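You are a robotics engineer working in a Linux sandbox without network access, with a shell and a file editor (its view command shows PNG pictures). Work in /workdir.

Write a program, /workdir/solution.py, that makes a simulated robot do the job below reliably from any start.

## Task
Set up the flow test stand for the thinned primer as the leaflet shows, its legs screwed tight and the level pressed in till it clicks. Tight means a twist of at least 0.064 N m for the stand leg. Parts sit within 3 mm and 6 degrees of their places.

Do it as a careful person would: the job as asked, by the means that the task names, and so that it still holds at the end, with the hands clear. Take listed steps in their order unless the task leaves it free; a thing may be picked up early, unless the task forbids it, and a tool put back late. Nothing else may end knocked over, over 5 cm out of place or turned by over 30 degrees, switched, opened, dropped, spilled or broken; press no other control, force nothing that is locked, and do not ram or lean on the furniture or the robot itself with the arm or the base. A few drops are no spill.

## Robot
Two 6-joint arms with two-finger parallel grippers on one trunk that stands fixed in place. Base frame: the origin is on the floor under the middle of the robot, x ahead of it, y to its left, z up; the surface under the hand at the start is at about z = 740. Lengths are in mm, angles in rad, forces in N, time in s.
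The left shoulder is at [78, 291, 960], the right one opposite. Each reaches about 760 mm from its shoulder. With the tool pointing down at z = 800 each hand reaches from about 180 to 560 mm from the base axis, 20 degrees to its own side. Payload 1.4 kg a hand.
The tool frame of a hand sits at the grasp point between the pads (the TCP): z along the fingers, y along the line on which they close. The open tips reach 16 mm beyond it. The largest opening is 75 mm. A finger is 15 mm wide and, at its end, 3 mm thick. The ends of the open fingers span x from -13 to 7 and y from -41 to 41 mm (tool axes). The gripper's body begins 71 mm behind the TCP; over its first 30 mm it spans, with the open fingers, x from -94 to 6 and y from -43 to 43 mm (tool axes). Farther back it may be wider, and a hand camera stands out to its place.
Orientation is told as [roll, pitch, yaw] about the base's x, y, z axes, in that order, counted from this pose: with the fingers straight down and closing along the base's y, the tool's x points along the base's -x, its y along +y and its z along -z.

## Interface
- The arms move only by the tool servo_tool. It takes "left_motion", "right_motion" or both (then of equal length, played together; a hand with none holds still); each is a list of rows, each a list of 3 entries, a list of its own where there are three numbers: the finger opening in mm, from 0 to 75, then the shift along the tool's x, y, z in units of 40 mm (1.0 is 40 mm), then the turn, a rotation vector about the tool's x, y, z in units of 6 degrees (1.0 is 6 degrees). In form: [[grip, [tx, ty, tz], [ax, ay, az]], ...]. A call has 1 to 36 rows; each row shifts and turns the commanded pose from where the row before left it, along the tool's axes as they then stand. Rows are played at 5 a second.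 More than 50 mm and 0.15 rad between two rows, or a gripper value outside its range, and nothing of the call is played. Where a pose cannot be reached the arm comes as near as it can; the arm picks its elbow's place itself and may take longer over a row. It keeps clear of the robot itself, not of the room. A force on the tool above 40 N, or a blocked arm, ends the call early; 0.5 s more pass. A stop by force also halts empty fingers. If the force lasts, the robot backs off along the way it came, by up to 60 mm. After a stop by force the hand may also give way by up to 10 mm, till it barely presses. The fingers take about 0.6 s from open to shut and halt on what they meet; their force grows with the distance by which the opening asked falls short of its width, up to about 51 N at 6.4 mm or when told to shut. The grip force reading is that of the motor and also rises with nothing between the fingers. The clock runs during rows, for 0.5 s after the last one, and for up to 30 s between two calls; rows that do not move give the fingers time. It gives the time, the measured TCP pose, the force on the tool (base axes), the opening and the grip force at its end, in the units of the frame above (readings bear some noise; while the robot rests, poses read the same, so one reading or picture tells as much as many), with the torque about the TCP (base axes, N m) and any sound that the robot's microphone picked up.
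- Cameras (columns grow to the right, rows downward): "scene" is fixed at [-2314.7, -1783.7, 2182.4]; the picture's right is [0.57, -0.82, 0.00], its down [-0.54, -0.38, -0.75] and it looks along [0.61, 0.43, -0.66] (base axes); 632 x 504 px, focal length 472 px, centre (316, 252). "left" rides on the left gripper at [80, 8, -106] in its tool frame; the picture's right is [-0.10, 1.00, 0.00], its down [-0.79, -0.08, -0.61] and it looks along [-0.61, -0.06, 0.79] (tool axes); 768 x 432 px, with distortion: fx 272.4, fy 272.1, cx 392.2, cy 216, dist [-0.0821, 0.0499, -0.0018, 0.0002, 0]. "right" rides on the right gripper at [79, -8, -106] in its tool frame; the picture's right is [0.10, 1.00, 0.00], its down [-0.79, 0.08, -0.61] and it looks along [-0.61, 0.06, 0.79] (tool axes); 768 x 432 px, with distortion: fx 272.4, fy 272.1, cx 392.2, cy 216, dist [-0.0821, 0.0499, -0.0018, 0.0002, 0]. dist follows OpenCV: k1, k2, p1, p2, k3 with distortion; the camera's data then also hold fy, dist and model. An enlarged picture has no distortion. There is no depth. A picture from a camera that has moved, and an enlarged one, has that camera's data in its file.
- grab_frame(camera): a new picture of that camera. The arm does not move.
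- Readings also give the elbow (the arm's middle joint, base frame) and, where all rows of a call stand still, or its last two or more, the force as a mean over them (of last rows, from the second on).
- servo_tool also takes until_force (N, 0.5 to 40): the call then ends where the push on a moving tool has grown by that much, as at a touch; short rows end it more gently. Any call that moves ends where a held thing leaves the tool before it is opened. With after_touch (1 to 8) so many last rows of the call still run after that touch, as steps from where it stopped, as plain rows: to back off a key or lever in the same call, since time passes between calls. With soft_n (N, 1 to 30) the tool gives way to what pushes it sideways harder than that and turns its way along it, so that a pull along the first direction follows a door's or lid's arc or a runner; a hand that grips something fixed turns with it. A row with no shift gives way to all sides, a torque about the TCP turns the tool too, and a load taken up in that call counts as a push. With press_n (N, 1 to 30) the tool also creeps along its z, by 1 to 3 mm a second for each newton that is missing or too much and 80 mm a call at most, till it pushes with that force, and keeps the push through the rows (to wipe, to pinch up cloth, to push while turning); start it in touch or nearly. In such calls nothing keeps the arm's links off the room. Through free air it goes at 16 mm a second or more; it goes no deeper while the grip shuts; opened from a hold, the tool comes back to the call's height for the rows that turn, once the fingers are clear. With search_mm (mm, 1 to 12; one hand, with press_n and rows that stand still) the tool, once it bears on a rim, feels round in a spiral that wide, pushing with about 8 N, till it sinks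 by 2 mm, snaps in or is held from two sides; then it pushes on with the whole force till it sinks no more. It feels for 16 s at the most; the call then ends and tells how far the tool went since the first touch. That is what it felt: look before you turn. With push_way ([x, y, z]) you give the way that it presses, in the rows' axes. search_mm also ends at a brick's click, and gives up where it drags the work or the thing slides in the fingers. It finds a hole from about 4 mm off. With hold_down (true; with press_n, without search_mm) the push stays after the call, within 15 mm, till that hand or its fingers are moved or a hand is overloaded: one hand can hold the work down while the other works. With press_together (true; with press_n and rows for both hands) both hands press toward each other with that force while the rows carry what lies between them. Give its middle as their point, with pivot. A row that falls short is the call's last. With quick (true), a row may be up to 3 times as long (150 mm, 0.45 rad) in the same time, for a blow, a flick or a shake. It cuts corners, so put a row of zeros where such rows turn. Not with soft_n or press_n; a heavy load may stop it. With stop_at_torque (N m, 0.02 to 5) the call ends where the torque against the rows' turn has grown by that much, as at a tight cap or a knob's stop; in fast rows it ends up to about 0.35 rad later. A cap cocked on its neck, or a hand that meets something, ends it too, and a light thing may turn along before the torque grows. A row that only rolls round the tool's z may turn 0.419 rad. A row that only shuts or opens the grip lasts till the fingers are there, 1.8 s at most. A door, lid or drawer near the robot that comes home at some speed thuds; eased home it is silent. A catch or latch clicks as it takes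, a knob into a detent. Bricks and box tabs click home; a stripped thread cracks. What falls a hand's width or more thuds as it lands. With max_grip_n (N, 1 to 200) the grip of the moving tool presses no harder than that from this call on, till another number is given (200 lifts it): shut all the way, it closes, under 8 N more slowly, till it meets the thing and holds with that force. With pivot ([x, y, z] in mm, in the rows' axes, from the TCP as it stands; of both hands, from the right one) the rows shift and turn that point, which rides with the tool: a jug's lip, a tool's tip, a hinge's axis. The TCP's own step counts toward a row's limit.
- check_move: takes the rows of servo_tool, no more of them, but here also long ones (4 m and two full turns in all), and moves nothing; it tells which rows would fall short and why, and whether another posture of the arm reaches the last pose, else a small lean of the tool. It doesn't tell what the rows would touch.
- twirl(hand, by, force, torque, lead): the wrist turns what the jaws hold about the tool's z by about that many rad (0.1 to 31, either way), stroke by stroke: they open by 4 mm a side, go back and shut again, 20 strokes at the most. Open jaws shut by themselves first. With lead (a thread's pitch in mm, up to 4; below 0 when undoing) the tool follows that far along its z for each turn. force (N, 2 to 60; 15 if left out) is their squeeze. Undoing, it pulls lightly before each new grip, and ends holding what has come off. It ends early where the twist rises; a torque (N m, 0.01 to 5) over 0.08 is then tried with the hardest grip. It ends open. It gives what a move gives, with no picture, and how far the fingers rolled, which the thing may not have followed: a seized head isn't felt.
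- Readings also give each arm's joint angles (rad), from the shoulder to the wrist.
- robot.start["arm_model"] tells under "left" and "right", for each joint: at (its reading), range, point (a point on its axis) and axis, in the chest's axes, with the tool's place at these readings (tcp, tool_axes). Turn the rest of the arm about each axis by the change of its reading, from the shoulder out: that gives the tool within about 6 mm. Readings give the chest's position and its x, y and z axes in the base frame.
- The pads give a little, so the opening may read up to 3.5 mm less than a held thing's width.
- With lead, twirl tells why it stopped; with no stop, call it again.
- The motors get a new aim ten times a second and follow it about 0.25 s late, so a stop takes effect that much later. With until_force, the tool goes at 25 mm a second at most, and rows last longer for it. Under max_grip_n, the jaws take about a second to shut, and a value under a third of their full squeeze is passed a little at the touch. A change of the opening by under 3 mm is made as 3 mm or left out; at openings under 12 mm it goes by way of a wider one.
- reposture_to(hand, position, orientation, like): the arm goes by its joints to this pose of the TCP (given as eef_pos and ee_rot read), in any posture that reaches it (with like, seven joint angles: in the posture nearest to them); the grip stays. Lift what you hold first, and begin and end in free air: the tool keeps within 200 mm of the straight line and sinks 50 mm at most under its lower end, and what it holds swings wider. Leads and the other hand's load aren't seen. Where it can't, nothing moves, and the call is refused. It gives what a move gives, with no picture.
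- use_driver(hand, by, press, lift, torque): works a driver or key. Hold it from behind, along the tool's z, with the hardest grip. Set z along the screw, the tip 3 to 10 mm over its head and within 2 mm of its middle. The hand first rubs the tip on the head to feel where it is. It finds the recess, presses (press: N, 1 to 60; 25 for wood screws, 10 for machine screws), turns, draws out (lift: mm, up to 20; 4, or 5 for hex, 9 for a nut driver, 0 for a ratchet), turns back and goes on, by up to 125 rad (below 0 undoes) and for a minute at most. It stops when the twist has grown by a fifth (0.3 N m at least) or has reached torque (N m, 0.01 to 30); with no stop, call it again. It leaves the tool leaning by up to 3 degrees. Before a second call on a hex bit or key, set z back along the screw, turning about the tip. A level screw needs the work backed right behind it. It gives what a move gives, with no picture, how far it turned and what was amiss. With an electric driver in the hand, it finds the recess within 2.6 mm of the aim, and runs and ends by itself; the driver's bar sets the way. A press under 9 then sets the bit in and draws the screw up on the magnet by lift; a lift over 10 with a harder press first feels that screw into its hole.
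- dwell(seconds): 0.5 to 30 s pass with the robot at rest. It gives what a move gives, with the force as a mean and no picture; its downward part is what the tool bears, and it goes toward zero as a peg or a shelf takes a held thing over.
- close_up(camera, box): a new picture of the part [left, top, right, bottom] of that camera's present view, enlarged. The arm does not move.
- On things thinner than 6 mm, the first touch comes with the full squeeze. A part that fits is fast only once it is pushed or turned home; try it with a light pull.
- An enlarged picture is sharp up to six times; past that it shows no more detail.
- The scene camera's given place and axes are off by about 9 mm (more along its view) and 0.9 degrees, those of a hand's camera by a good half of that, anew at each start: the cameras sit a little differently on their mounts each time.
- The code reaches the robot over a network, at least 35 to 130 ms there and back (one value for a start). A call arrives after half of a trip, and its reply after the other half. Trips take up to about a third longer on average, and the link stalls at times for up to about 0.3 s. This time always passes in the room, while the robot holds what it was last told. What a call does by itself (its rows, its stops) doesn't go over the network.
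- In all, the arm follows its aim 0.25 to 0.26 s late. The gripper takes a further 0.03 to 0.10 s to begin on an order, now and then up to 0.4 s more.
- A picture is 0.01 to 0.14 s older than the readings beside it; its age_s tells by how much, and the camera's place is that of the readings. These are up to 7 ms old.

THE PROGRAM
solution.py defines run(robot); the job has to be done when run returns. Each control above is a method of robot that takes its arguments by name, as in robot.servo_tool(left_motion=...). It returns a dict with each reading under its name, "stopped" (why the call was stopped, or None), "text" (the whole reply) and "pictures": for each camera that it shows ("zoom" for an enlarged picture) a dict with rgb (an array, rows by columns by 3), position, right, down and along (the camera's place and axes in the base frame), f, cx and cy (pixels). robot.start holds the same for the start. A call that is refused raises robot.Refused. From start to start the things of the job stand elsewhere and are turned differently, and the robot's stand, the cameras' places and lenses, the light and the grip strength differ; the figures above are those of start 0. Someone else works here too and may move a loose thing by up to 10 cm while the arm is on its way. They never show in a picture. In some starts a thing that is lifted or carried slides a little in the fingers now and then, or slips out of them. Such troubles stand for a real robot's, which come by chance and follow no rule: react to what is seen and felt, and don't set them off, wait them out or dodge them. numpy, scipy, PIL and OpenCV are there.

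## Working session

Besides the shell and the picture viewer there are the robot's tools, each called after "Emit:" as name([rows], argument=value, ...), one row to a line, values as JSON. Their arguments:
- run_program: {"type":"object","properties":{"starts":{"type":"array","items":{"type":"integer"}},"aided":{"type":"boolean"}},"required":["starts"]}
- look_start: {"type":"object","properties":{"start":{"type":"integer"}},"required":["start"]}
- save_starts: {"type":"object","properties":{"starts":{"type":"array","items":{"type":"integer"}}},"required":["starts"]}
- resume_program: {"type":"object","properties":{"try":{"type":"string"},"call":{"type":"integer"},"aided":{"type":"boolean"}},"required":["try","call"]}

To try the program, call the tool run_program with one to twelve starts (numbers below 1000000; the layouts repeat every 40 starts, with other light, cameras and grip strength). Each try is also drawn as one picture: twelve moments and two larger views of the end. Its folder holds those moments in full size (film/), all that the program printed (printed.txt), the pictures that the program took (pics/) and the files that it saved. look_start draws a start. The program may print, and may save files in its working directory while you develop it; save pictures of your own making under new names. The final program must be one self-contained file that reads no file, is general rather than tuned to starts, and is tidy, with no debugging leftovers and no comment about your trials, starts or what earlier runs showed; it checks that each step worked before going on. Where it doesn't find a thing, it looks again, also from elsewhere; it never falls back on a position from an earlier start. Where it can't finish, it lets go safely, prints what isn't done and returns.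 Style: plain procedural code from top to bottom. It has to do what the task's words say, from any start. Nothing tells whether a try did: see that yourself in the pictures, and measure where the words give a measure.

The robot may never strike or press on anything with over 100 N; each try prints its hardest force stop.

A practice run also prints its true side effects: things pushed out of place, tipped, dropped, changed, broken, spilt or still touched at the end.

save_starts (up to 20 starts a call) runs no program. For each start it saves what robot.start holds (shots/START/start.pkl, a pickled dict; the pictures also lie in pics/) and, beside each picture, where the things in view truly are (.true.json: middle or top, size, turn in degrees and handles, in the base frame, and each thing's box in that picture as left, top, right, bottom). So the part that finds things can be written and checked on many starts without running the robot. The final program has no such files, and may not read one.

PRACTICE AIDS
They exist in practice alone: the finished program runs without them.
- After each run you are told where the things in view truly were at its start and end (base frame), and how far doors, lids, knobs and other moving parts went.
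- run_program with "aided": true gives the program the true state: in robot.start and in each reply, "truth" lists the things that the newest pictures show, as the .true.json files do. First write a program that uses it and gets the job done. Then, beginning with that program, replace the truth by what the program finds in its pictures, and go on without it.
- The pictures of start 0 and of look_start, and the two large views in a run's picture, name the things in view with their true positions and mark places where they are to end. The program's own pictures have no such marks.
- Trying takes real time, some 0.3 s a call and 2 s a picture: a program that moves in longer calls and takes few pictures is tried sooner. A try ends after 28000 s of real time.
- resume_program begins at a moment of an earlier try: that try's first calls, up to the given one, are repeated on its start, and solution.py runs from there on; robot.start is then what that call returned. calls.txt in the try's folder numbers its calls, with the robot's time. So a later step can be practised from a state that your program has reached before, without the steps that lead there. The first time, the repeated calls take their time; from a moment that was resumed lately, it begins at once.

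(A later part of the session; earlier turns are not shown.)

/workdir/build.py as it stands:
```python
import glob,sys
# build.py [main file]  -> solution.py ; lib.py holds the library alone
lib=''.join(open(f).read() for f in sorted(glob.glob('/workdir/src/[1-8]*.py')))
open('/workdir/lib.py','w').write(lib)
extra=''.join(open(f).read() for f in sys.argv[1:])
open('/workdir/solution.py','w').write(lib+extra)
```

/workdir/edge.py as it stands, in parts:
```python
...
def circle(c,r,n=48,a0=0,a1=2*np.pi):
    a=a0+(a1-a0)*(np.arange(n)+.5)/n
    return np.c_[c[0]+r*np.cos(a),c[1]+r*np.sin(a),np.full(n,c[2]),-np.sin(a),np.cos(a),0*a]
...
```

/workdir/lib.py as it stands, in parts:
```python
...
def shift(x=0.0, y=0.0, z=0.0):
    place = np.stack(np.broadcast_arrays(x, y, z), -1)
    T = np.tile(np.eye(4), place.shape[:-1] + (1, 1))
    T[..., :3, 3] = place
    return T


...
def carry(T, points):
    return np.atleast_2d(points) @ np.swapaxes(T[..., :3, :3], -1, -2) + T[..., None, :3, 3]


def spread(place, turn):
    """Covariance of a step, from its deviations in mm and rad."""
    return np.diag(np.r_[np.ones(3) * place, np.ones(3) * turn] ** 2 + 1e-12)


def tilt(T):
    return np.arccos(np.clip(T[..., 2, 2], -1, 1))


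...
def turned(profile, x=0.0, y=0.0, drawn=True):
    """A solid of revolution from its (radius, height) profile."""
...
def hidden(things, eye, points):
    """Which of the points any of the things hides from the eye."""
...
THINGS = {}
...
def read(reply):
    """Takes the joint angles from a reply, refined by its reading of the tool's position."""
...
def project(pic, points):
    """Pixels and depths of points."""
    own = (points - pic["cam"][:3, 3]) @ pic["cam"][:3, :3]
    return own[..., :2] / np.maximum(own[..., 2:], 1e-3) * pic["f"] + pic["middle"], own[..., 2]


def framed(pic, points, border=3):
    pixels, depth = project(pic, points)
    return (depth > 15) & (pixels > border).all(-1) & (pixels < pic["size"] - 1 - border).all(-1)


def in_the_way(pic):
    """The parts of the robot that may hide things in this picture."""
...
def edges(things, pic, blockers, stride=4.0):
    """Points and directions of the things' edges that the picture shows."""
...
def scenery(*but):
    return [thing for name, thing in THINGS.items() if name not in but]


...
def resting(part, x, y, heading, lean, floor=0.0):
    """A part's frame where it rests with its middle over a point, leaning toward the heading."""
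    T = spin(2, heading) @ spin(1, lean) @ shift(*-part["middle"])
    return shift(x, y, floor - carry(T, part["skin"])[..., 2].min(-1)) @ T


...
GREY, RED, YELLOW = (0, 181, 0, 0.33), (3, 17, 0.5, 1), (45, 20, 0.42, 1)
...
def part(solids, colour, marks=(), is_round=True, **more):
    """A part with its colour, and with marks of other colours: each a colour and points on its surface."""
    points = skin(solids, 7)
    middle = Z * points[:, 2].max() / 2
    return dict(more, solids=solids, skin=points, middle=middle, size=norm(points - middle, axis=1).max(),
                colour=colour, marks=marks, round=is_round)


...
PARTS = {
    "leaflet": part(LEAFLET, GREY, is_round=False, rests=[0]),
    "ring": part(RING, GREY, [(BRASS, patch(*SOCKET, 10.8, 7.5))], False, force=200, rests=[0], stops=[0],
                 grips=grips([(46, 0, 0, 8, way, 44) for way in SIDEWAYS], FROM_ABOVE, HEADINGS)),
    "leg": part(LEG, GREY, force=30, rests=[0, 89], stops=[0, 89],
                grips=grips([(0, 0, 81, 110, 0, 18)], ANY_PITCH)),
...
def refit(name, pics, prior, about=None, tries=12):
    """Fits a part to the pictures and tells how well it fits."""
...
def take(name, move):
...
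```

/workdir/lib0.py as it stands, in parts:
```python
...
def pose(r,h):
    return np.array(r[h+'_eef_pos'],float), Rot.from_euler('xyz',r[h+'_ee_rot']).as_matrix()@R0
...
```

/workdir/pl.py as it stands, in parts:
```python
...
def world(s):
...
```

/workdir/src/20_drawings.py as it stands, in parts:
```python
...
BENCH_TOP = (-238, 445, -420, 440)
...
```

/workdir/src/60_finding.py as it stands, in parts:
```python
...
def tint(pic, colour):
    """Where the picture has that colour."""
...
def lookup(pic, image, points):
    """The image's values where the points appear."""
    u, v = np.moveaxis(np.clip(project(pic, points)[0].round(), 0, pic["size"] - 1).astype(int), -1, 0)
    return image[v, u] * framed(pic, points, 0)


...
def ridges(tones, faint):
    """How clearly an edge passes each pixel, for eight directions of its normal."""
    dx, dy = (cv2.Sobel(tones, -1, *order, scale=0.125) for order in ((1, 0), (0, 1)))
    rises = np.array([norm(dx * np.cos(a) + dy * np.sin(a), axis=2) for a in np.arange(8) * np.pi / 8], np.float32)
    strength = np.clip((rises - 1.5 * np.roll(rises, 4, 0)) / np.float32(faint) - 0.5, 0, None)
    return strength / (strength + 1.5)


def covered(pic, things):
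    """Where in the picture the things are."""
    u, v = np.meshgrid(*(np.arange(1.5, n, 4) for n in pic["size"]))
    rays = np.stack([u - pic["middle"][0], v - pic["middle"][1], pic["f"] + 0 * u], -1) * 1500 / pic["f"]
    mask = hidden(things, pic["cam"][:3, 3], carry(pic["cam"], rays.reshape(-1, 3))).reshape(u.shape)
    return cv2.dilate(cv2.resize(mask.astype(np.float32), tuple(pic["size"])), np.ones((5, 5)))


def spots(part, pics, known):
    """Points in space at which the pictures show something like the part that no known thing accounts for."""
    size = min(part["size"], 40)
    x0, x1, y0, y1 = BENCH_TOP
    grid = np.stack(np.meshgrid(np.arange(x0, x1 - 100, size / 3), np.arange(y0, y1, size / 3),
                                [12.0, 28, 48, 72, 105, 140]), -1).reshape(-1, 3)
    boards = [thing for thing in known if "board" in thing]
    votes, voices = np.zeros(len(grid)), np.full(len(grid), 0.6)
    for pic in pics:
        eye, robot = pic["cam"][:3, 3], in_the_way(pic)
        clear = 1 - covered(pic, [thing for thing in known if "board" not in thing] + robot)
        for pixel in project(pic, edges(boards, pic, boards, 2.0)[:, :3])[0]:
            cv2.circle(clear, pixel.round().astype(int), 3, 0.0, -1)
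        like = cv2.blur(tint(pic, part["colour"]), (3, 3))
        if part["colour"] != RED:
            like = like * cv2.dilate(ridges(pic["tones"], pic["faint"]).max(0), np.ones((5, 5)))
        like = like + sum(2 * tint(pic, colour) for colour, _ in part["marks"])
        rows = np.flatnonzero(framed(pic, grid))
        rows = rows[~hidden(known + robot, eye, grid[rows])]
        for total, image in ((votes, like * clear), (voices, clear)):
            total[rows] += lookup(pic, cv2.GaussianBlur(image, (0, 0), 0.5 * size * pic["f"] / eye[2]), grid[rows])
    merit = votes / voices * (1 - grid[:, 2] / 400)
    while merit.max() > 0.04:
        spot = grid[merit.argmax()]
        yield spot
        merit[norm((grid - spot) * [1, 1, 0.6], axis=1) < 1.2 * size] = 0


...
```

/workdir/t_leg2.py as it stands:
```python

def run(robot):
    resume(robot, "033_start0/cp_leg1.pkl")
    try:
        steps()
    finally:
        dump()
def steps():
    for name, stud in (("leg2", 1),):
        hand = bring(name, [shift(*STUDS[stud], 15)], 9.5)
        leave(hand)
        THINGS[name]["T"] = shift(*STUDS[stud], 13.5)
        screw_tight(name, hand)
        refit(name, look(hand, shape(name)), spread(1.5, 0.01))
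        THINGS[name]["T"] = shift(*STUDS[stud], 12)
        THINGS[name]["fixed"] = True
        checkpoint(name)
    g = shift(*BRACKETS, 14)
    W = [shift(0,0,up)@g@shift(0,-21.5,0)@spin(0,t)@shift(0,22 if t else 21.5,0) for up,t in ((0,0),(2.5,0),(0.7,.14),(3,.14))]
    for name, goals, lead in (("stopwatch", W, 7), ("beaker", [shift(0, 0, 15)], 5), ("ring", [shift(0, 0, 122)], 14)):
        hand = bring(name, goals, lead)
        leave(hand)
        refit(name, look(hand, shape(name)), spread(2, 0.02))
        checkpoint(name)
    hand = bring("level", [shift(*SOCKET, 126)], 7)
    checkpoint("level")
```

```bash
cd /workdir; python3 - <<'EOF'
s=open('/workdir/src/60_finding.py').read()
s=s[:s.index('def spots')]
s+='''def off_boards(pic):
    """Where the picture shows none of the boards, and where none of their edges."""
    if "plain" not in pic:
        boards = [thing for thing in THINGS.values() if "board" in thing]
        pic["plain"] = 1 - covered(pic, boards), np.ones(pic["size"][::-1], np.float32)
        for pixel in project(pic, edges(boards, pic, boards, 1.5)[:, :3])[0]:
            cv2.circle(pic["plain"][1], pixel.round().astype(int), 2, 0.0, -1)
    return pic["plain"]


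def spots(part, pics, known):
    """Points in space at which the pictures show something like the part that no known thing accounts for."""
    size = min(part["size"], 40)
    x0, x1, y0, y1 = BENCH_TOP
    grid = np.stack(np.meshgrid(np.arange(x0, x1 - 100, size / 3), np.arange(y0, y1, size / 3),
                                [12.0, 28, 48, 72, 105, 140]), -1).reshape(-1, 3)
    votes, voices = np.zeros(len(grid)), np.full(len(grid), 0.6)
    for pic in pics:
        eye, robot = pic["cam"][:3, 3], in_the_way(pic)
        bare, unlined = off_boards(pic)
        clear = unlined * (1 - covered(pic, [thing for thing in known if "board" not in thing] + robot))
        like = cv2.blur(tint(pic, part["colour"]), (3, 3))
        if part["colour"] != RED:
            like *= cv2.dilate(unlined * ridges(pic["tones"], pic["faint"]).max(0), np.ones((5, 5))) * (0.6 + 0.4 * bare)
        like += sum(2 * tint(pic, colour) for colour, _ in part["marks"])
        rows = np.flatnonzero(framed(pic, grid))
        rows = rows[~hidden(known + robot, eye, grid[rows])]
        for total, image in ((votes, like * clear), (voices, clear)):
            total[rows] += lookup(pic, cv2.GaussianBlur(image, (0, 0), 0.5 * size * pic["f"] / eye[2]), grid[rows])
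    merit = votes / voices * (1 - grid[:, 2] / 400)
    while merit.max() > 0.04:
        spot = grid[merit.argmax()]
        yield spot
        merit[norm((grid - spot) * [1, 1, 0.6], axis=1) < 1.2 * size] = 0


def aimed(pic, part, spot, known):
    """What a picture tells around a spot, as seen straight on: eight layers of edges, then one for each colour."""
    eye = pic["cam"][:3, 3]
    ahead = (spot - eye) / norm(spot - eye)
    right = np.cross(pic["cam"][:3, 1], ahead)
    right /= norm(right)
    pace = max(part["size"] / 26, 0.6)
    view = dict(cam=shift(*eye), f=norm(spot - eye) / pace, middle=np.array([64, 64]), size=np.array([128, 128]))
    view["cam"][:3, :3] = np.c_[right, np.cross(ahead, right), ahead]
    u, v = np.meshgrid(*[np.arange(-64, 64) * pace] * 2)
    plane = spot + u[..., None] * right + v[..., None] * view["cam"][:3, 1]
    before = (eye + (plane[::2, ::2] - eye) * (1 - 0.3 * part["size"] / norm(spot - eye))).reshape(-1, 3)
    shown = framed(pic, before) & ~hidden(known + in_the_way(pic), eye, before)
    shown = cv2.erode(cv2.resize(shown.reshape(64, 64).astype(np.float32), (128, 128)), np.ones((3, 3)))
    pixels = project(pic, plane)[0].astype(np.float32)
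    detail = pic["f"] / view["f"]

    def warped(image):
        return cv2.remap(cv2.GaussianBlur(image, (0, 0), 0.4 * detail), pixels, None, cv2.INTER_LINEAR,
                         borderMode=cv2.BORDER_REPLICATE)

    bare, unlined = off_boards(pic)
    lines = ridges(warped(pic["tones"]), 0.5 * pic["faint"] * min(detail, 1))
    lines = np.array([cv2.blur(cv2.dilate(layer, np.ones((2, 2))), (2, 2), anchor=(0, 0)) for layer in lines])
    usual = np.array([cv2.GaussianBlur(layer, (0, 0), 6) for layer in lines])
    lines = (lines - 0.08 - (usual + usual.mean(0)) / 2) * (warped(unlined) if detail < 3 else 1)
    own = tint(pic, part["colour"])
    colours = [warped((part["colour"] != GREY) * 0.4 * own * bare - 0.6 * (1 - own))]
    colours += [warped(tint(pic, colour)) - 0.3 for colour, _ in part["marks"]]
    return dict(view, layers=(np.concatenate([lines, colours]) * shown).ravel(), shown=shown[44:84, 44:84].mean(),
                worth=shown[44:84, 44:84].mean() * min(detail, 1.5))


def likeness(part, T, view, offsets):
    """How much the view looks like the part at this pose, shifted by each of the offsets."""
    thing = dict(part, T=T)
    E = edges([thing], view, [thing], 4.0)
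    pixels = project(view, E[:, :3])[0]
    du, dv = (project(view, E[:, :3] + 0.1 * E[:, 3:])[0] - pixels).T
    paint = [carry(T, part["middle"] + 0.9 * (part["skin"][::len(part["skin"]) // 25] - part["middle"]))]
    for _, points in part["marks"]:
        points = carry(T, points)
        paint.append(points[~hidden([thing], view["cam"][:3, 3], points)])
    layers = [np.round(np.arctan2(du, -dv) * 8 / np.pi) % 8] + [[8 + i] * len(p) for i, p in enumerate(paint)]
    cells = np.concatenate(layers) * 128 ** 2 + np.vstack([pixels, project(view, np.vstack(paint))[0]]).round() @ [1, 128]
    middle = carry(T, part["middle"])
    moves = (project(view, middle + offsets)[0] - project(view, middle)[0]).round() @ [1, 128]
    return view["layers"].take((cells + moves[:, None]).astype(int), mode="clip").sum(1)


def views_of(part, spot, pics, known):
    """The best four views of a spot."""
    views = [aimed(pic, part, spot, known) for pic in pics if framed(pic, spot[None], -40)[0]]
    return sorted(views, key=lambda view: -view["worth"])[:4]


def poses_at(part, spot, views, leans):
    """The poses near a spot that look most like the part, the best first."""
    steps = np.arange(-9, 10) * max(part["size"] / 16, 1.2)
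    offsets = np.stack(np.meshgrid(steps, steps, [0, 3, 6, 12]), -1).reshape(-1, 3)
    found = []
    for lean in np.radians(leans):
        for heading in np.radians(np.arange(0, 360, 15) if np.sin(lean) > 0.01 or not part["round"] else [0]):
            T = resting(part, *spot[:2], heading, lean)
            merit = sum(likeness(part, T, view, offsets) for view in views) - 0.3 * offsets[:, 2]
            found.append((merit.max(), shift(*offsets[merit.argmax()]) @ T))
    return sorted(found, key=lambda pose: -pose[0])
'''
open('/workdir/src/60_finding.py','w').write(s)
EOF
python3 build.py t_common.py t_leg2.py; cat > sp.py <<'EOF'
from pl import *
import itertools
def polish(n,P,T,pics,prior):
    THINGS[n]=dict(P,T=T); q=refit(n,pics,prior,tries=6); return q,THINGS.pop(n)['T']
for s in map(int,sys.argv[1:]):
    pics=world(s); W=dict(THINGS); out=[]
    names=['sieve','stopwatch','beaker','cup','level']
    for n in names: THINGS.pop(n,None)
    t=time.time(); P=PARTS['leaflet']; p=np.array([240,0,130.]); r=poses_at(P,p,views_of(P,p,pics,scenery('room')),[0])
    q,T=polish('leaflet',P,r[0][1],pics,spread([15,15,1],[.005,.005,.12]))
    print(s,'leaflet %.1fs'%(time.time()-t),[int(x[0]) for x in r[:4]],r[0][1][:3,3],'%.2f'%q,T[:3,3],np.degrees(np.arctan2(T[1,0],T[0,0])).round())
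    THINGS['leaflet']=dict(P,T=T)
    for n in names:
        P=PARTS[n]; t=time.time(); known=scenery('room'); sp=list(itertools.islice(spots(P,pics,known),4))
        c=carry(W[n]['T'],P['middle'])[0] if n in W else np.zeros(3); out=[]
        for p in sp:
            V=views_of(P,p,pics,known)
            m,T=poses_at(P,p,V,P['rests'])[0]; qq,T=polish(n,P,T,pics,spread(2,.1)); q=carry(T,P['middle'])[0]
            V=views_of(P,q,pics,known); m2=sum(likeness(P,T,v,np.zeros((1,3)))[0] for v in V)
            out.append((m2,'%.0f>%.0f/%.1f q%.2f %s t%.0f'%(m,m2,sum(v['shown'] for v in V),qq,(q-c).round() if norm(q-c)<40 else '@%s'%q.round(),np.degrees(tilt(T))),T))
        print(s,n,'%.1fs'%(time.time()-t),' | '.join(o[1] for o in out).replace('.]',']').replace('. ',' ').replace('  ',' '))
        THINGS[n]=dict(P,T=max(out,key=lambda o:o[0])[2])
EOF
(python3 sp.py 0 1 2 3 4 5 > /tmp/a.txt & python3 sp.py 8 13 14 16 17 18 > /tmp/b.txt; wait); cat /tmp/a.txt /tmp/b.txt
```

```text
0 leaflet 0.6s [15, 14, 7, 6] [223.35  83.25   0.  ] 0.60 [235.77  94.39   2.42] -8.0
0 sieve 2.8s 193>183/3.6 q0.50 [-0 0 0] t12 | 129>187/3.6 q0.49 [-1 1 1] t14 | 11>10/4.0 q0.13 [ 8 -22 -0] t174 | -37>-38/4.0 q0.13 @[ -85 -245  42] t89
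0 stopwatch 2.7s 113>152/4.0 q0.55 [-1 0 -0] t0 | 103>152/4.0 q0.54 [-1 0 -0] t0 | 76>149/4.0 q0.55 [-1 -0 -0] t0 | -49>-45/4.0 q0.10 [-11 24  6] t2
0 beaker 2.9s 133>139/3.1 q0.40 [-1 -2 3] t0 | 135>139/3.1 q0.39 [-1 -1 2] t0 | 102>98/3.7 q0.25 @[ 40 -172  31] t1 | 11>1/2.3 q0.13 @[ 66 -218  40] t93
0 cup 3.6s 105>110/3.6 q0.61 [ 0 -0 -0] t0 | 49>43/3.3 q0.17 [ 16 -14  4] t47 | 30>21/3.2 q0.16 @[150 36 30] t8 | 48>29/3.8 q0.20 @[161 262 24] t45
0 level 7.3s 209>218/4.0 q0.52 [ 1 -0 1] t1 | 125>218/4.0 q0.52 [1 0 1] t1 | 1>-4/4.0 q0.19 [ 1 19 0] t88 | 9>6/0.4 q0.21 @[ -72 -236  10] t90
1 leaflet 0.5s [21, 13, 12, 11] [256.65 -83.25   0.  ] 0.66 [258.47 -75.82   2.83] -11.0
1 sieve 3.2s 154>159/4.0 q0.47 [-0 -1 -0] t13 | -20>-38/3.9 q0.18 [ 18 -27  4] t59 | 84>157/4.0 q0.47 [-0 -0 0] t13 | -7>-37/4.0 q0.17 [ 20 -23  6] t58
1 stopwatch 2.8s 122>143/4.0 q0.49 [ 1 -1 0] t1 | 126>143/4.0 q0.49 [ 1 -1 0] t1 | -4>-22/2.7 q0.14 @[-147 139  10] t2 | -9>-35/3.1 q0.06 @[-64 140 10] t1
1 beaker 3.0s 101>101/3.9 q0.39 [ 0 -1 2] t0 | 4>79/4.0 q0.31 [ 4 -3 1] t8 | 27>29/3.9 q0.22 [-4 -8 7] t6 | -6>-20/4.0 q0.11 @[-85 82 31] t178
1 cup 3.4s 49>44/3.9 q0.20 @[ 75 -153  31] t47 | 18>4/3.8 q0.17 @[-142 -171  32] t170 | 28>27/3.9 q0.20 @[ 146 -174  29] t45 | 24>8/3.6 q0.15 @[ 122 -220  30] t41
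1 level 7.6s 208>213/4.0 q0.51 [0 0 1] t1 | 205>213/4.0 q0.52 [0 0 1] t1 | -17>-47/4.0 q0.18 [-2 21 1] t92 | 17>2/0.2 q0.23 @[ -64 -233  9] t50
2 leaflet 0.6s [36, 19, 10, 9] [256.65   0.     3.  ] 0.69 [258.28  -2.59   3.  ] 1.0
2 sieve 4.0s 188>191/3.9 q0.53 [ 1 -0 -1] t1 | 149>185/3.8 q0.46 [-2 1 2] t3 | 25>32/3.6 q0.13 @[ 39 -297  42] t89 | 27>67/4.0 q0.22 [ 9 -9 -1] t173
2 stopwatch 2.7s 129>141/3.9 q0.54 [-1 0 -0] t0 | 34>140/3.9 q0.54 [-1 1 0] t1 | 7>1/2.1 q0.13 @[-146 161  9] t6 | -5>-19/2.1 q0.29 @[ -78 -229  11] t5
2 beaker 2.9s 115>103/4.0 q0.37 [0 0 1] t0 | 124>112/4.0 q0.23 @[-161 -327  41] t5 | 128>129/4.0 q0.24 @[-162 -327  32] t1 | -7>-15/4.0 q0.12 @[-141 -382  26] t87
2 cup 3.6s 78>90/4.0 q0.32 @[-123  52  27] t1 | 53>41/4.0 q0.19 @[-107  63  36] t43 | 36>39/3.9 q0.17 @[-103  45  31] t40 | 14>9/4.0 q0.13 @[-122  71  26] t46
2 level 9.1s 134>120/2.0 q0.43 [ 0 -0 1] t1 | 113>136/2.4 q0.41 [-1 -0 3] t4 | 121>119/2.0 q0.43 [ 0 -0 1] t1 | 128>120/2.0 q0.43 [ 0 -0 1] t1
3 leaflet 0.8s [18, 13, 13, 12] [240.  -66.6   0. ] 0.38 [244.53 -55.68   3.02] -8.0
3 sieve 2.4s 211>213/4.0 q0.47 [ 0 -0 0] t1 | 193>213/4.0 q0.48 [ 0 -0 0] t1 | 44>77/4.0 q0.21 [ 6 -4 0] t176 | 93>215/4.0 q0.48 [ 0 -0 0] t1
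3 stopwatch 2.5s 136>146/4.0 q0.49 [-1 -0 0] t0 | 31>33/4.0 q0.16 [ 4 -14  0] t4 | 72>72/3.8 q0.25 [21 16 -0] t3 | 105>146/4.0 q0.49 [-1 -0 0] t0
3 beaker 2.7s 114>108/4.0 q0.23 @[-113 -30  30] t1 | 170>152/3.6 q0.38 [-2 -1 2] t1 | 32>31/3.5 q0.19 @[ 174 -284  39] t89 | 159>151/3.6 q0.38 [-1 -1 2] t1
3 cup 3.2s 118>116/3.9 q0.54 [ 0 -1 0] t0 | 49>33/3.7 q0.16 @[ 175 -292  32] t44 | 30>-14/4.0 q0.15 @[-98 22 39] t87 | 12>11/3.4 q0.21 @[ 262 -320  28] t80
3 level 9.6s 204>207/4.0 q0.49 [ 0 -0 1] t1 | 190>207/4.0 q0.49 [-0 -0 1] t1 | 187>208/4.0 q0.49 [-0 -0 1] t1 | 65>35/4.0 q0.23 [ 5 -9 -2] t47
4 leaflet 0.5s [19, 18, 16, 10] [223.35 -99.9    3.  ] 0.65 [208.67 -88.6    3.34] -0.0
4 sieve 3.0s 162>164/4.0 q0.46 [ 1 -0 -0] t1 | 30>54/4.0 q0.21 [4 7 1] t173 | 43>52/4.0 q0.20 [-5 8 -3] t174 | 19>0/4.0 q0.23 [ 15 -26 10] t54
4 stopwatch 2.6s 135>137/4.0 q0.49 [ 2 0 -0] t2 | 29>78/4.0 q0.38 [-0 4 3] t5 | -21>-21/2.4 q0.18 @[-30 167 18] t4 | -7>-18/1.8 q0.41 @[ -77 -240  11] t3
4 beaker 2.9s 134>142/3.9 q0.38 [ 0 -0 1] t0 | 91>94/3.8 q0.28 @[ -79 -126  32] t1 | 9>7/4.0 q0.08 @[-160  93  26] t95 | 5>-7/4.0 q0.10 @[-221 119  24] t93
4 cup 3.5s 91>102/3.8 q0.54 [-0 -0 0] t0 | 17>10/2.7 q0.10 @[-221  58  26] t79 | 15>7/3.9 q0.10 [ -1 -21  1] t81 | 4>4/3.9 q0.07 @[-139 -92  26] t51
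4 level 13.8s 41>53/1.7 q0.24 [-7 -3 -1] t1 | 56>51/1.8 q0.25 [-6 -3 -1] t1 | 34>34/1.2 q0.24 [ 2 0 -3] t46 | 7>-13/1.8 q0.39 [-31 14 -10] t46
5 leaflet 0.6s [11, 10, 10, 6] [ 223.35 -116.55    0.  ] 0.59 [ 213.01 -112.86    2.93] -2.0
5 sieve 2.9s 204>210/4.0 q0.40 [ 1 1 -1] t1 | 197>210/4.0 q0.39 [ 1 0 -0] t1 | -24>-26/3.1 q0.13 @[ -91 -428  36] t62 | 8>10/4.0 q0.11 @[-125 -308  42] t96
5 stopwatch 2.7s 113>147/4.0 q0.49 [-0 1 1] t1 | 86>147/4.0 q0.49 [-0 1 1] t1 | -19>-38/3.3 q0.18 @[-161 -239  11] t10 | -5>-9/2.1 q0.09 @[-141 171  9] t2
5 beaker 2.7s 148>150/4.0 q0.23 @[-138  14  35] t0 | 155>154/3.4 q0.33 [-0 2 3] t1 | 13>-12/4.0 q0.09 @[-127  33  29] t177 | 20>32/4.0 q0.14 @[-144  32  30] t169
5 cup 3.4s 157>157/4.0 q0.55 [-0 0 -0] t0 | 76>42/4.0 q0.19 [ 9 19 4] t44 | 47>21/4.0 q0.13 [-2 30 -5] t51 | 52>47/4.0 q0.16 [ 7 -20  5] t50
5 level 7.1s 198>198/3.8 q0.51 @[ 67 -311  11] t3 | 197>199/3.8 q0.51 @[ 66 -311  12] t2 | 143>113/4.0 q0.37 @[ 71 -311  11] t46 | 95>143/4.0 q0.25 @[ 60 -311  20] t2
8 leaflet 0.6s [16, 11, 7, 6] [223.35 -83.25   0.  ] 0.63 [ 224.81 -124.05    3.  ] 2.0
8 sieve 2.8s 186>202/3.7 q0.44 [ 0 0 -0] t1 | 69>198/3.7 q0.43 [ 0 0 -0] t1 | -4>-9/3.8 q0.10 [ 7 -21 10] t54 | 34>70/4.0 q0.13 [-20  4 18] t13
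8 stopwatch 2.8s 136>154/4.0 q0.52 [-1 -1 1] t0 | 9>31/4.0 q0.19 [ -7 -13 13] t3 | -6>-8/2.1 q0.09 @[-138 149  8] t6 | -21>-63/3.1 q0.05 @[-53 147  9] t3
8 beaker 2.7s 39>36/4.0 q0.20 @[-184 -342  30] t95 | 162>159/4.0 q0.38 [ 0 -0 2] t0 | 1>-6/4.0 q0.13 @[-178 -362  27] t94 | 7>-5/4.0 q0.12 @[-220 -276  26] t92
8 cup 3.2s 98>112/4.0 q0.54 [ 0 -0 -0] t82 | 17>24/4.0 q0.16 [ -1 -26  0] t79 | 26>26/3.9 q0.14 [-10 17  3] t56 | 13>-1/3.6 q0.17 @[-263 -302  25] t77
8 level 12.8s 208>213/4.0 q0.49 [-1 -0 1] t1 | 205>214/4.0 q0.49 [-1 -0 1] t1 | 166>214/4.0 q0.50 [-1 -1 1] t1 | 124>114/4.0 q0.24 [3 5 6] t51
13 leaflet 0.5s [30, 16, 15, 8] [240.   33.3   0. ] 0.63 [232.13  23.19   3.15] 5.0
13 sieve 2.8s 186>185/3.8 q0.43 [ 1 -0 -0] t1 | 181>187/3.8 q0.42 [ 1 -0 -0] t1 | -27>-17/4.0 q0.12 @[-120 -268  44] t90 | 49>78/3.9 q0.25 [ 6 -2 3] t176
13 stopwatch 2.8s -22>-60/2.9 q0.05 @[-54 142  9] t3 | 1>-11/2.2 q0.21 @[-133 -242  9] t5 | 76>112/4.0 q0.43 [2 1 1] t2 | -14>-27/2.9 q0.23 @[-161 -242  8] t7
13 beaker 2.8s 131>134/3.9 q0.22 @[-138 -103  31] t3 | 153>141/3.7 q0.40 [-1 -0 2] t0 | 25>17/3.2 q0.11 @[-169 367  38] t86 | 17>9/4.0 q0.09 @[ -95 -148  31] t92
13 cup 4.3s 142>147/3.9 q0.53 [0 0 0] t1 | 28>40/4.0 q0.15 [ 16 -22 -1] t48 | 121>147/3.9 q0.53 [ 0 -0 0] t0 | 66>146/3.9 q0.53 [0 0 0] t1
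13 level 8.2s 141>137/4.0 q0.37 @[ 186 -253  12] t1 | 134>139/4.0 q0.37 @[ 187 -253  11] t1 | 4>-1/0.2 q0.55 @[ -47 -234  8] t64 | 9>6/1.1 q0.13 @[ -72 -236  14] t89
14 leaflet 0.5s [14, 12, 11, 3] [ 256.65 -133.2     0.  ] 0.27 [ 269.33 -124.67    1.64] 13.0
14 sieve 2.8s 193>200/4.0 q0.43 [-0 1 0] t1 | 191>199/4.0 q0.43 [-0 1 0] t1 | -16>-14/4.0 q0.12 [ 12 -31 11] t55 | 28>29/4.0 q0.15 @[ -94 -330  41] t97
14 stopwatch 2.6s 118>154/3.9 q0.51 [-0 -0 -0] t1 | 114>152/3.9 q0.50 [-0 -0 -0] t1 | -5>-4/2.1 q0.11 @[-141 170  9] t4 | 110>153/3.9 q0.51 [-0 -0 -0] t1
14 beaker 3.0s 39>14/4.0 q0.14 @[  5 -351  29] t4 | 159>150/4.0 q0.39 [-0 -0 1] t0 | 19>27/4.0 q0.13 @[ -3 -348  31] t2 | -1>-2/3.8 q0.17 @[ 23 -373  26] t80
14 cup 3.8s 96>101/3.7 q0.49 [-0 -0 0] t83 | 54>57/4.0 q0.18 [-14 -10  4] t47 | 6>3/4.0 q0.12 @[ 54 -369  26] t85 | 37>44/3.9 q0.21 @[ 201 -274  26] t43
14 level 7.1s 10>4/0.3 q0.22 @[ -67 -239  10] t89 | 129>132/4.0 q0.26 [ 1 1 -3] t51 | 7>-1/0.7 q0.42 @[ -79 -218  10] t88 | 17>2/3.1 q0.18 @[-145 -215  9] t52
16 leaflet 0.5s [38, 21, 20, 13] [256.65 -16.65   0.  ] 0.64 [248.4  -21.72   3.23] -3.0
16 sieve 3.0s 208>180/4.0 q0.41 [ 0 0 -0] t1 | 19>38/4.0 q0.23 [ 3 -5 2] t170 | -10>-18/3.9 q0.08 [-3 19 17] t58 | 156>115/3.9 q0.16 [-11 -3 10] t10
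16 stopwatch 2.7s 136>139/4.0 q0.47 [-0 1 0] t2 | 54>51/4.0 q0.27 [ 2 -28 -1] t3 | 41>85/4.0 q0.32 [-3 4 4] t1 | -5>-10/2.1 q0.14 @[-146 161  9] t5
16 beaker 3.1s 73>106/3.8 q0.33 [-0 0 2] t0 | 17>16/4.0 q0.16 @[ -41 -195  32] t1 | 27>84/3.8 q0.27 [-1 -4 1] t7 | -22>-26/3.9 q0.11 [10 36 -3] t97
16 cup 4.0s 78>76/3.9 q0.47 [ 0 -0 1] t43 | -2>-5/4.0 q0.06 @[-212 -308  37] t78 | 43>56/3.6 q0.13 @[ -40 -346  25] t48 | 25>10/2.7 q0.06 @[-112 -15  24] t43
16 level 6.4s 188>195/4.0 q0.45 [-0 0 1] t1 | 189>196/4.0 q0.45 [-0 0 1] t1 | -42>-55/4.0 q0.09 [-2 21 6] t92 | 99>85/4.0 q0.24 [ 3 -8 -2] t45
17 leaflet 0.5s [27, 16, 9, 6] [289.95 -16.65   0.  ] 0.63 [278.05 -15.72   3.  ] 1.0
17 sieve 2.5s 203>221/4.0 q0.41 [ 0 -0 -0] t1 | 192>221/4.0 q0.41 [-0 0 1] t1 | -33>-49/4.0 q0.12 @[-226 -256  24] t17 | 10>70/4.0 q0.19 [ 8 -7 -3] t172
17 stopwatch 2.8s 125>150/4.0 q0.49 [-1 -1 -1] t0 | 106>150/4.0 q0.49 [-1 -1 -0] t0 | -13>-26/2.9 q0.09 @[-65 144  8] t14 | -3>-3/2.3 q0.12 @[-144 169  9] t2
17 beaker 3.0s 24>-10/4.0 q0.14 @[128 26 26] t87 | 151>130/3.9 q0.31 [ 0 -0 2] t0 | -2>-6/3.9 q0.14 @[186 52 28] t92 | 34>20/3.9 q0.21 @[87 -2 32] t2
17 cup 3.5s 107>100/3.8 q0.45 [-1 0 0] t49 | 28>24/4.0 q0.15 @[187 -42 37] t50 | 9>2/4.0 q0.14 @[183 56 28] t79 | 95>98/3.8 q0.44 [-0 1 0] t50
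17 level 11.1s 144>144/4.0 q0.40 [-1 0 2] t2 | 143>143/4.0 q0.40 [-1 -0 1] t2 | 59>93/4.0 q0.16 [-7 -4 12] t2 | 66>58/4.0 q0.24 [ 7 -3 7] t49
18 leaflet 0.6s [17, 15, 9, 9] [273.3 -66.6   0. ] 0.56 [267.49 -63.35   2.71] -6.0
18 sieve 3.0s 193>210/4.0 q0.48 [0 0 0] t1 | 168>198/3.8 q0.48 [0 0 0] t1 | -47>-71/4.0 q0.12 @[ -84 -297  33] t53 | 0>-3/3.9 q0.11 [ 12 -27 10] t55
18 stopwatch 2.7s 136>150/4.0 q0.50 [-1 -1 0] t1 | 33>31/4.0 q0.19 [ 10 -15  1] t1 | -6>-6/1.9 q0.31 @[ -75 -246  9] t2 | -22>-54/3.0 q0.10 @[-43 138  9] t5
18 beaker 3.1s 31>39/4.0 q0.15 @[ 115 -116  28] t170 | 150>145/3.9 q0.42 [-0 -0 1] t0 | -0>-3/3.1 q0.17 @[ 175 -170  25] t98 | 15>6/4.0 q0.12 @[ 146 -111  36] t88
18 cup 3.7s 93>105/4.0 q0.47 [-1 1 -0] t49 | 24>-8/4.0 q0.15 @[ 149 -193  38] t44 | 28>23/4.0 q0.17 @[178 -65 39] t57 | 54>106/4.0 q0.47 [-1 0 0] t49
18 level 7.8s 195>197/4.0 q0.43 [-0 0 1] t0 | 190>198/4.0 q0.43 [-0 0 1] t1 | -28>-26/4.0 q0.11 [ -8 -18 14] t91 | 112>85/4.0 q0.27 [1 5 1] t49
```

```bash
cd /workdir; cat > unw.py <<'EOF'
from pl import *
# mean unwrapped wall of the beaker, and mean top view of the level and the watch
acc=np.zeros(281); n=0; zs=np.linspace(-5,65,281)
for s in range(20):
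    pics=world(s); THINGS.pop('leaflet',None)
    P=THINGS['beaker']; P['solids']=[turned([(0,0),(26,0),(26,60),(24,60),(24,2),(0,2)])]
    q=refit('beaker',pics,spread([1,1,.01],.001)); T=P['T']
    for p in pics:
        e=carry(inv(T),p['cam'][:3,3])[0]; a0=np.arctan2(e[1],e[0])
        if norm(e)>420 or e[2]/norm(e)>.85: continue
        a=a0+np.linspace(-.6,.6,25)
        pts=carry(T,np.stack(np.broadcast_arrays(26*np.cos(a),26*np.sin(a),zs[:,None]),-1))
        if not framed(p,pts).all() or hidden(scenery('beaker','room')+in_the_way(p),p['cam'][:3,3],pts.reshape(-1,3)[::50]).any(): continue
        im=cv2.remap(p['rgb'].astype(np.float32).mean(2),project(p,pts)[0].astype(np.float32),None,cv2.INTER_CUBIC)
        v=im.mean(1); acc+=v/v[60:220].mean(); n+=1
acc/=n; print(n)
import scipy.ndimage as nd
d=acc-nd.gaussian_filter1d(acc,10)
print([(zs[i],round(d[i],3)) for i in range(1,280) if d[i]<d[i-1] and d[i]<d[i+1] and d[i]<-.004])
print([(zs[i],round(d[i],3)) for i in range(1,280) if d[i]>d[i-1] and d[i]>d[i+1] and d[i]>.03])
print(np.c_[zs,acc][::4].T)
EOF
python3 unw.py; grep -h -A12 '"catch beaker"\|"bubble level"\|"stopwatch"' shots/0/pics/*right*.true.json | tr -d ' \n' | cut -c1-1500
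```

```text
4
[(np.float64(4.0), np.float64(-0.056)), (np.float64(15.5), np.float64(-0.033)), (np.float64(27.75), np.float64(-0.052)), (np.float64(39.5), np.float64(-0.057)), (np.float64(51.75), np.float64(-0.092)), (np.float64(57.75), np.float64(-0.49))]
[(np.float64(48.5), np.float64(0.041)), (np.float64(61.75), np.float64(0.885))]
[[-5.   -4.   -3.   -2.   -1.    0.    1.    2.    3.    4.    5.    6.    7.    8.    9.   10.   11.   12.   13.   14.   15.   16.   17.   18.   19.   20.   21.   22.   23.   24.   25.   26.   27.   28.   29.   30.
  31.   32.   33.   34.   35.   36.   37.   38.   39.   40.   41.   42.   43.   44.   45.   46.   47.   48.   49.   50.   51.   52.   53.   54.   55.   56.   57.   58.   59.   60.   61.   62.   63.   64.   65.  ]
 [ 1.05  1.01  0.98  0.96  0.93  0.89  0.83  0.76  0.69  0.65  0.63  0.64  0.66  0.67  0.69  0.71  0.73  0.74  0.75  0.75  0.75  0.77  0.82  0.86  0.9   0.92  0.94  0.96  0.97  0.99  0.98  0.95  0.93  0.93  0.98  1.03
   1.07  1.08  1.09  1.1   1.11  1.12  1.11  1.08  1.04  1.05  1.09  1.15  1.18  1.19  1.19  1.2   1.2   1.21  1.2   1.14  1.07  1.06  1.12  1.19  1.22  1.21  1.22  1.42  1.99  2.81  3.54  3.79  3.47  2.73  1.98]]
{"time_s":0.0,"things":[{"name":"catchbeaker","centre":[367.0,371.0,770.0],"size":[52.0,52.0,60.0],"yaw":-125.0,"tilt":0,"foot_top_z":[740.0,800.0],"box":[735,134,927,209]},{"name":"cupring","centre":[490.0,190.0,763.0],"size":[136.0,136.0,11.0],"yaw":-90.0,"tilt":0,"foot_top_z":[758.0,769.0],"box":[528,197,627,266]},{"name":"flowcup","centre":[520.0,-171.0,773.0],"size":[58.0,58.0,66.0],"yaw":72.0,"tilt":0,"foot_top_z":[740.0,806.0],"box":[311,219,352,269]},{"name":"paintsieve","centre":[406.0,-295.0,758.0],"size":[58.0,58.0,28.0],"yaw":61.0,"tilt":13,"foot_top_z":[736.0,781.0],"box":[202,131,254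,180]},{"name":"stopwatch","centre":[369.0,-47.0,749.0],"size":[44.0,60.0,18.0],"yaw":68.0,"tilt":0,"foot_top_z":[740.0,758.0],"box":[408,109,464,168]},{"name":"standleg","centre":[330.0,240.0,808.0],"size":[18.0,18.0,124.0],"yaw":-90.0,"tilt":0,"foot_top_z":[746.0,870.0],"box":[670,109,870,190]},{"name":"standleg","centre":[330.0,190.0,808.0],"size":[18.0,18.0,124.0],"yaw":-90.0,"tilt":0,"foot_top_z":[746.0,870.0],"box":[629,114,772,185]},{"name":"standleg","centre":[330.0,140.0,808.0],"size":[18.0,18.0,124.0],"yaw":-90.0,"tilt":0,"foot_top_z":[746.0,870.0],"box":[589,114,697,180]},{"name":"bubblelevel","centre":[270.0,-86.0,750.0],"size":[22.0,22.0,21.0],"yaw":101.0,"tilt":0,"foot_top_z":[740.0,761.0],"box":[402,30,425,57]},{"name":"aircap","centre":[400.0,-455.0,767.0],"size":[41.0,40.0,42.0],"yaw":-90.0,"tilt":0,"foot_top_z":[746.0,788.0],"box":[43,113,124,158]},{"name":"nozzlese
```

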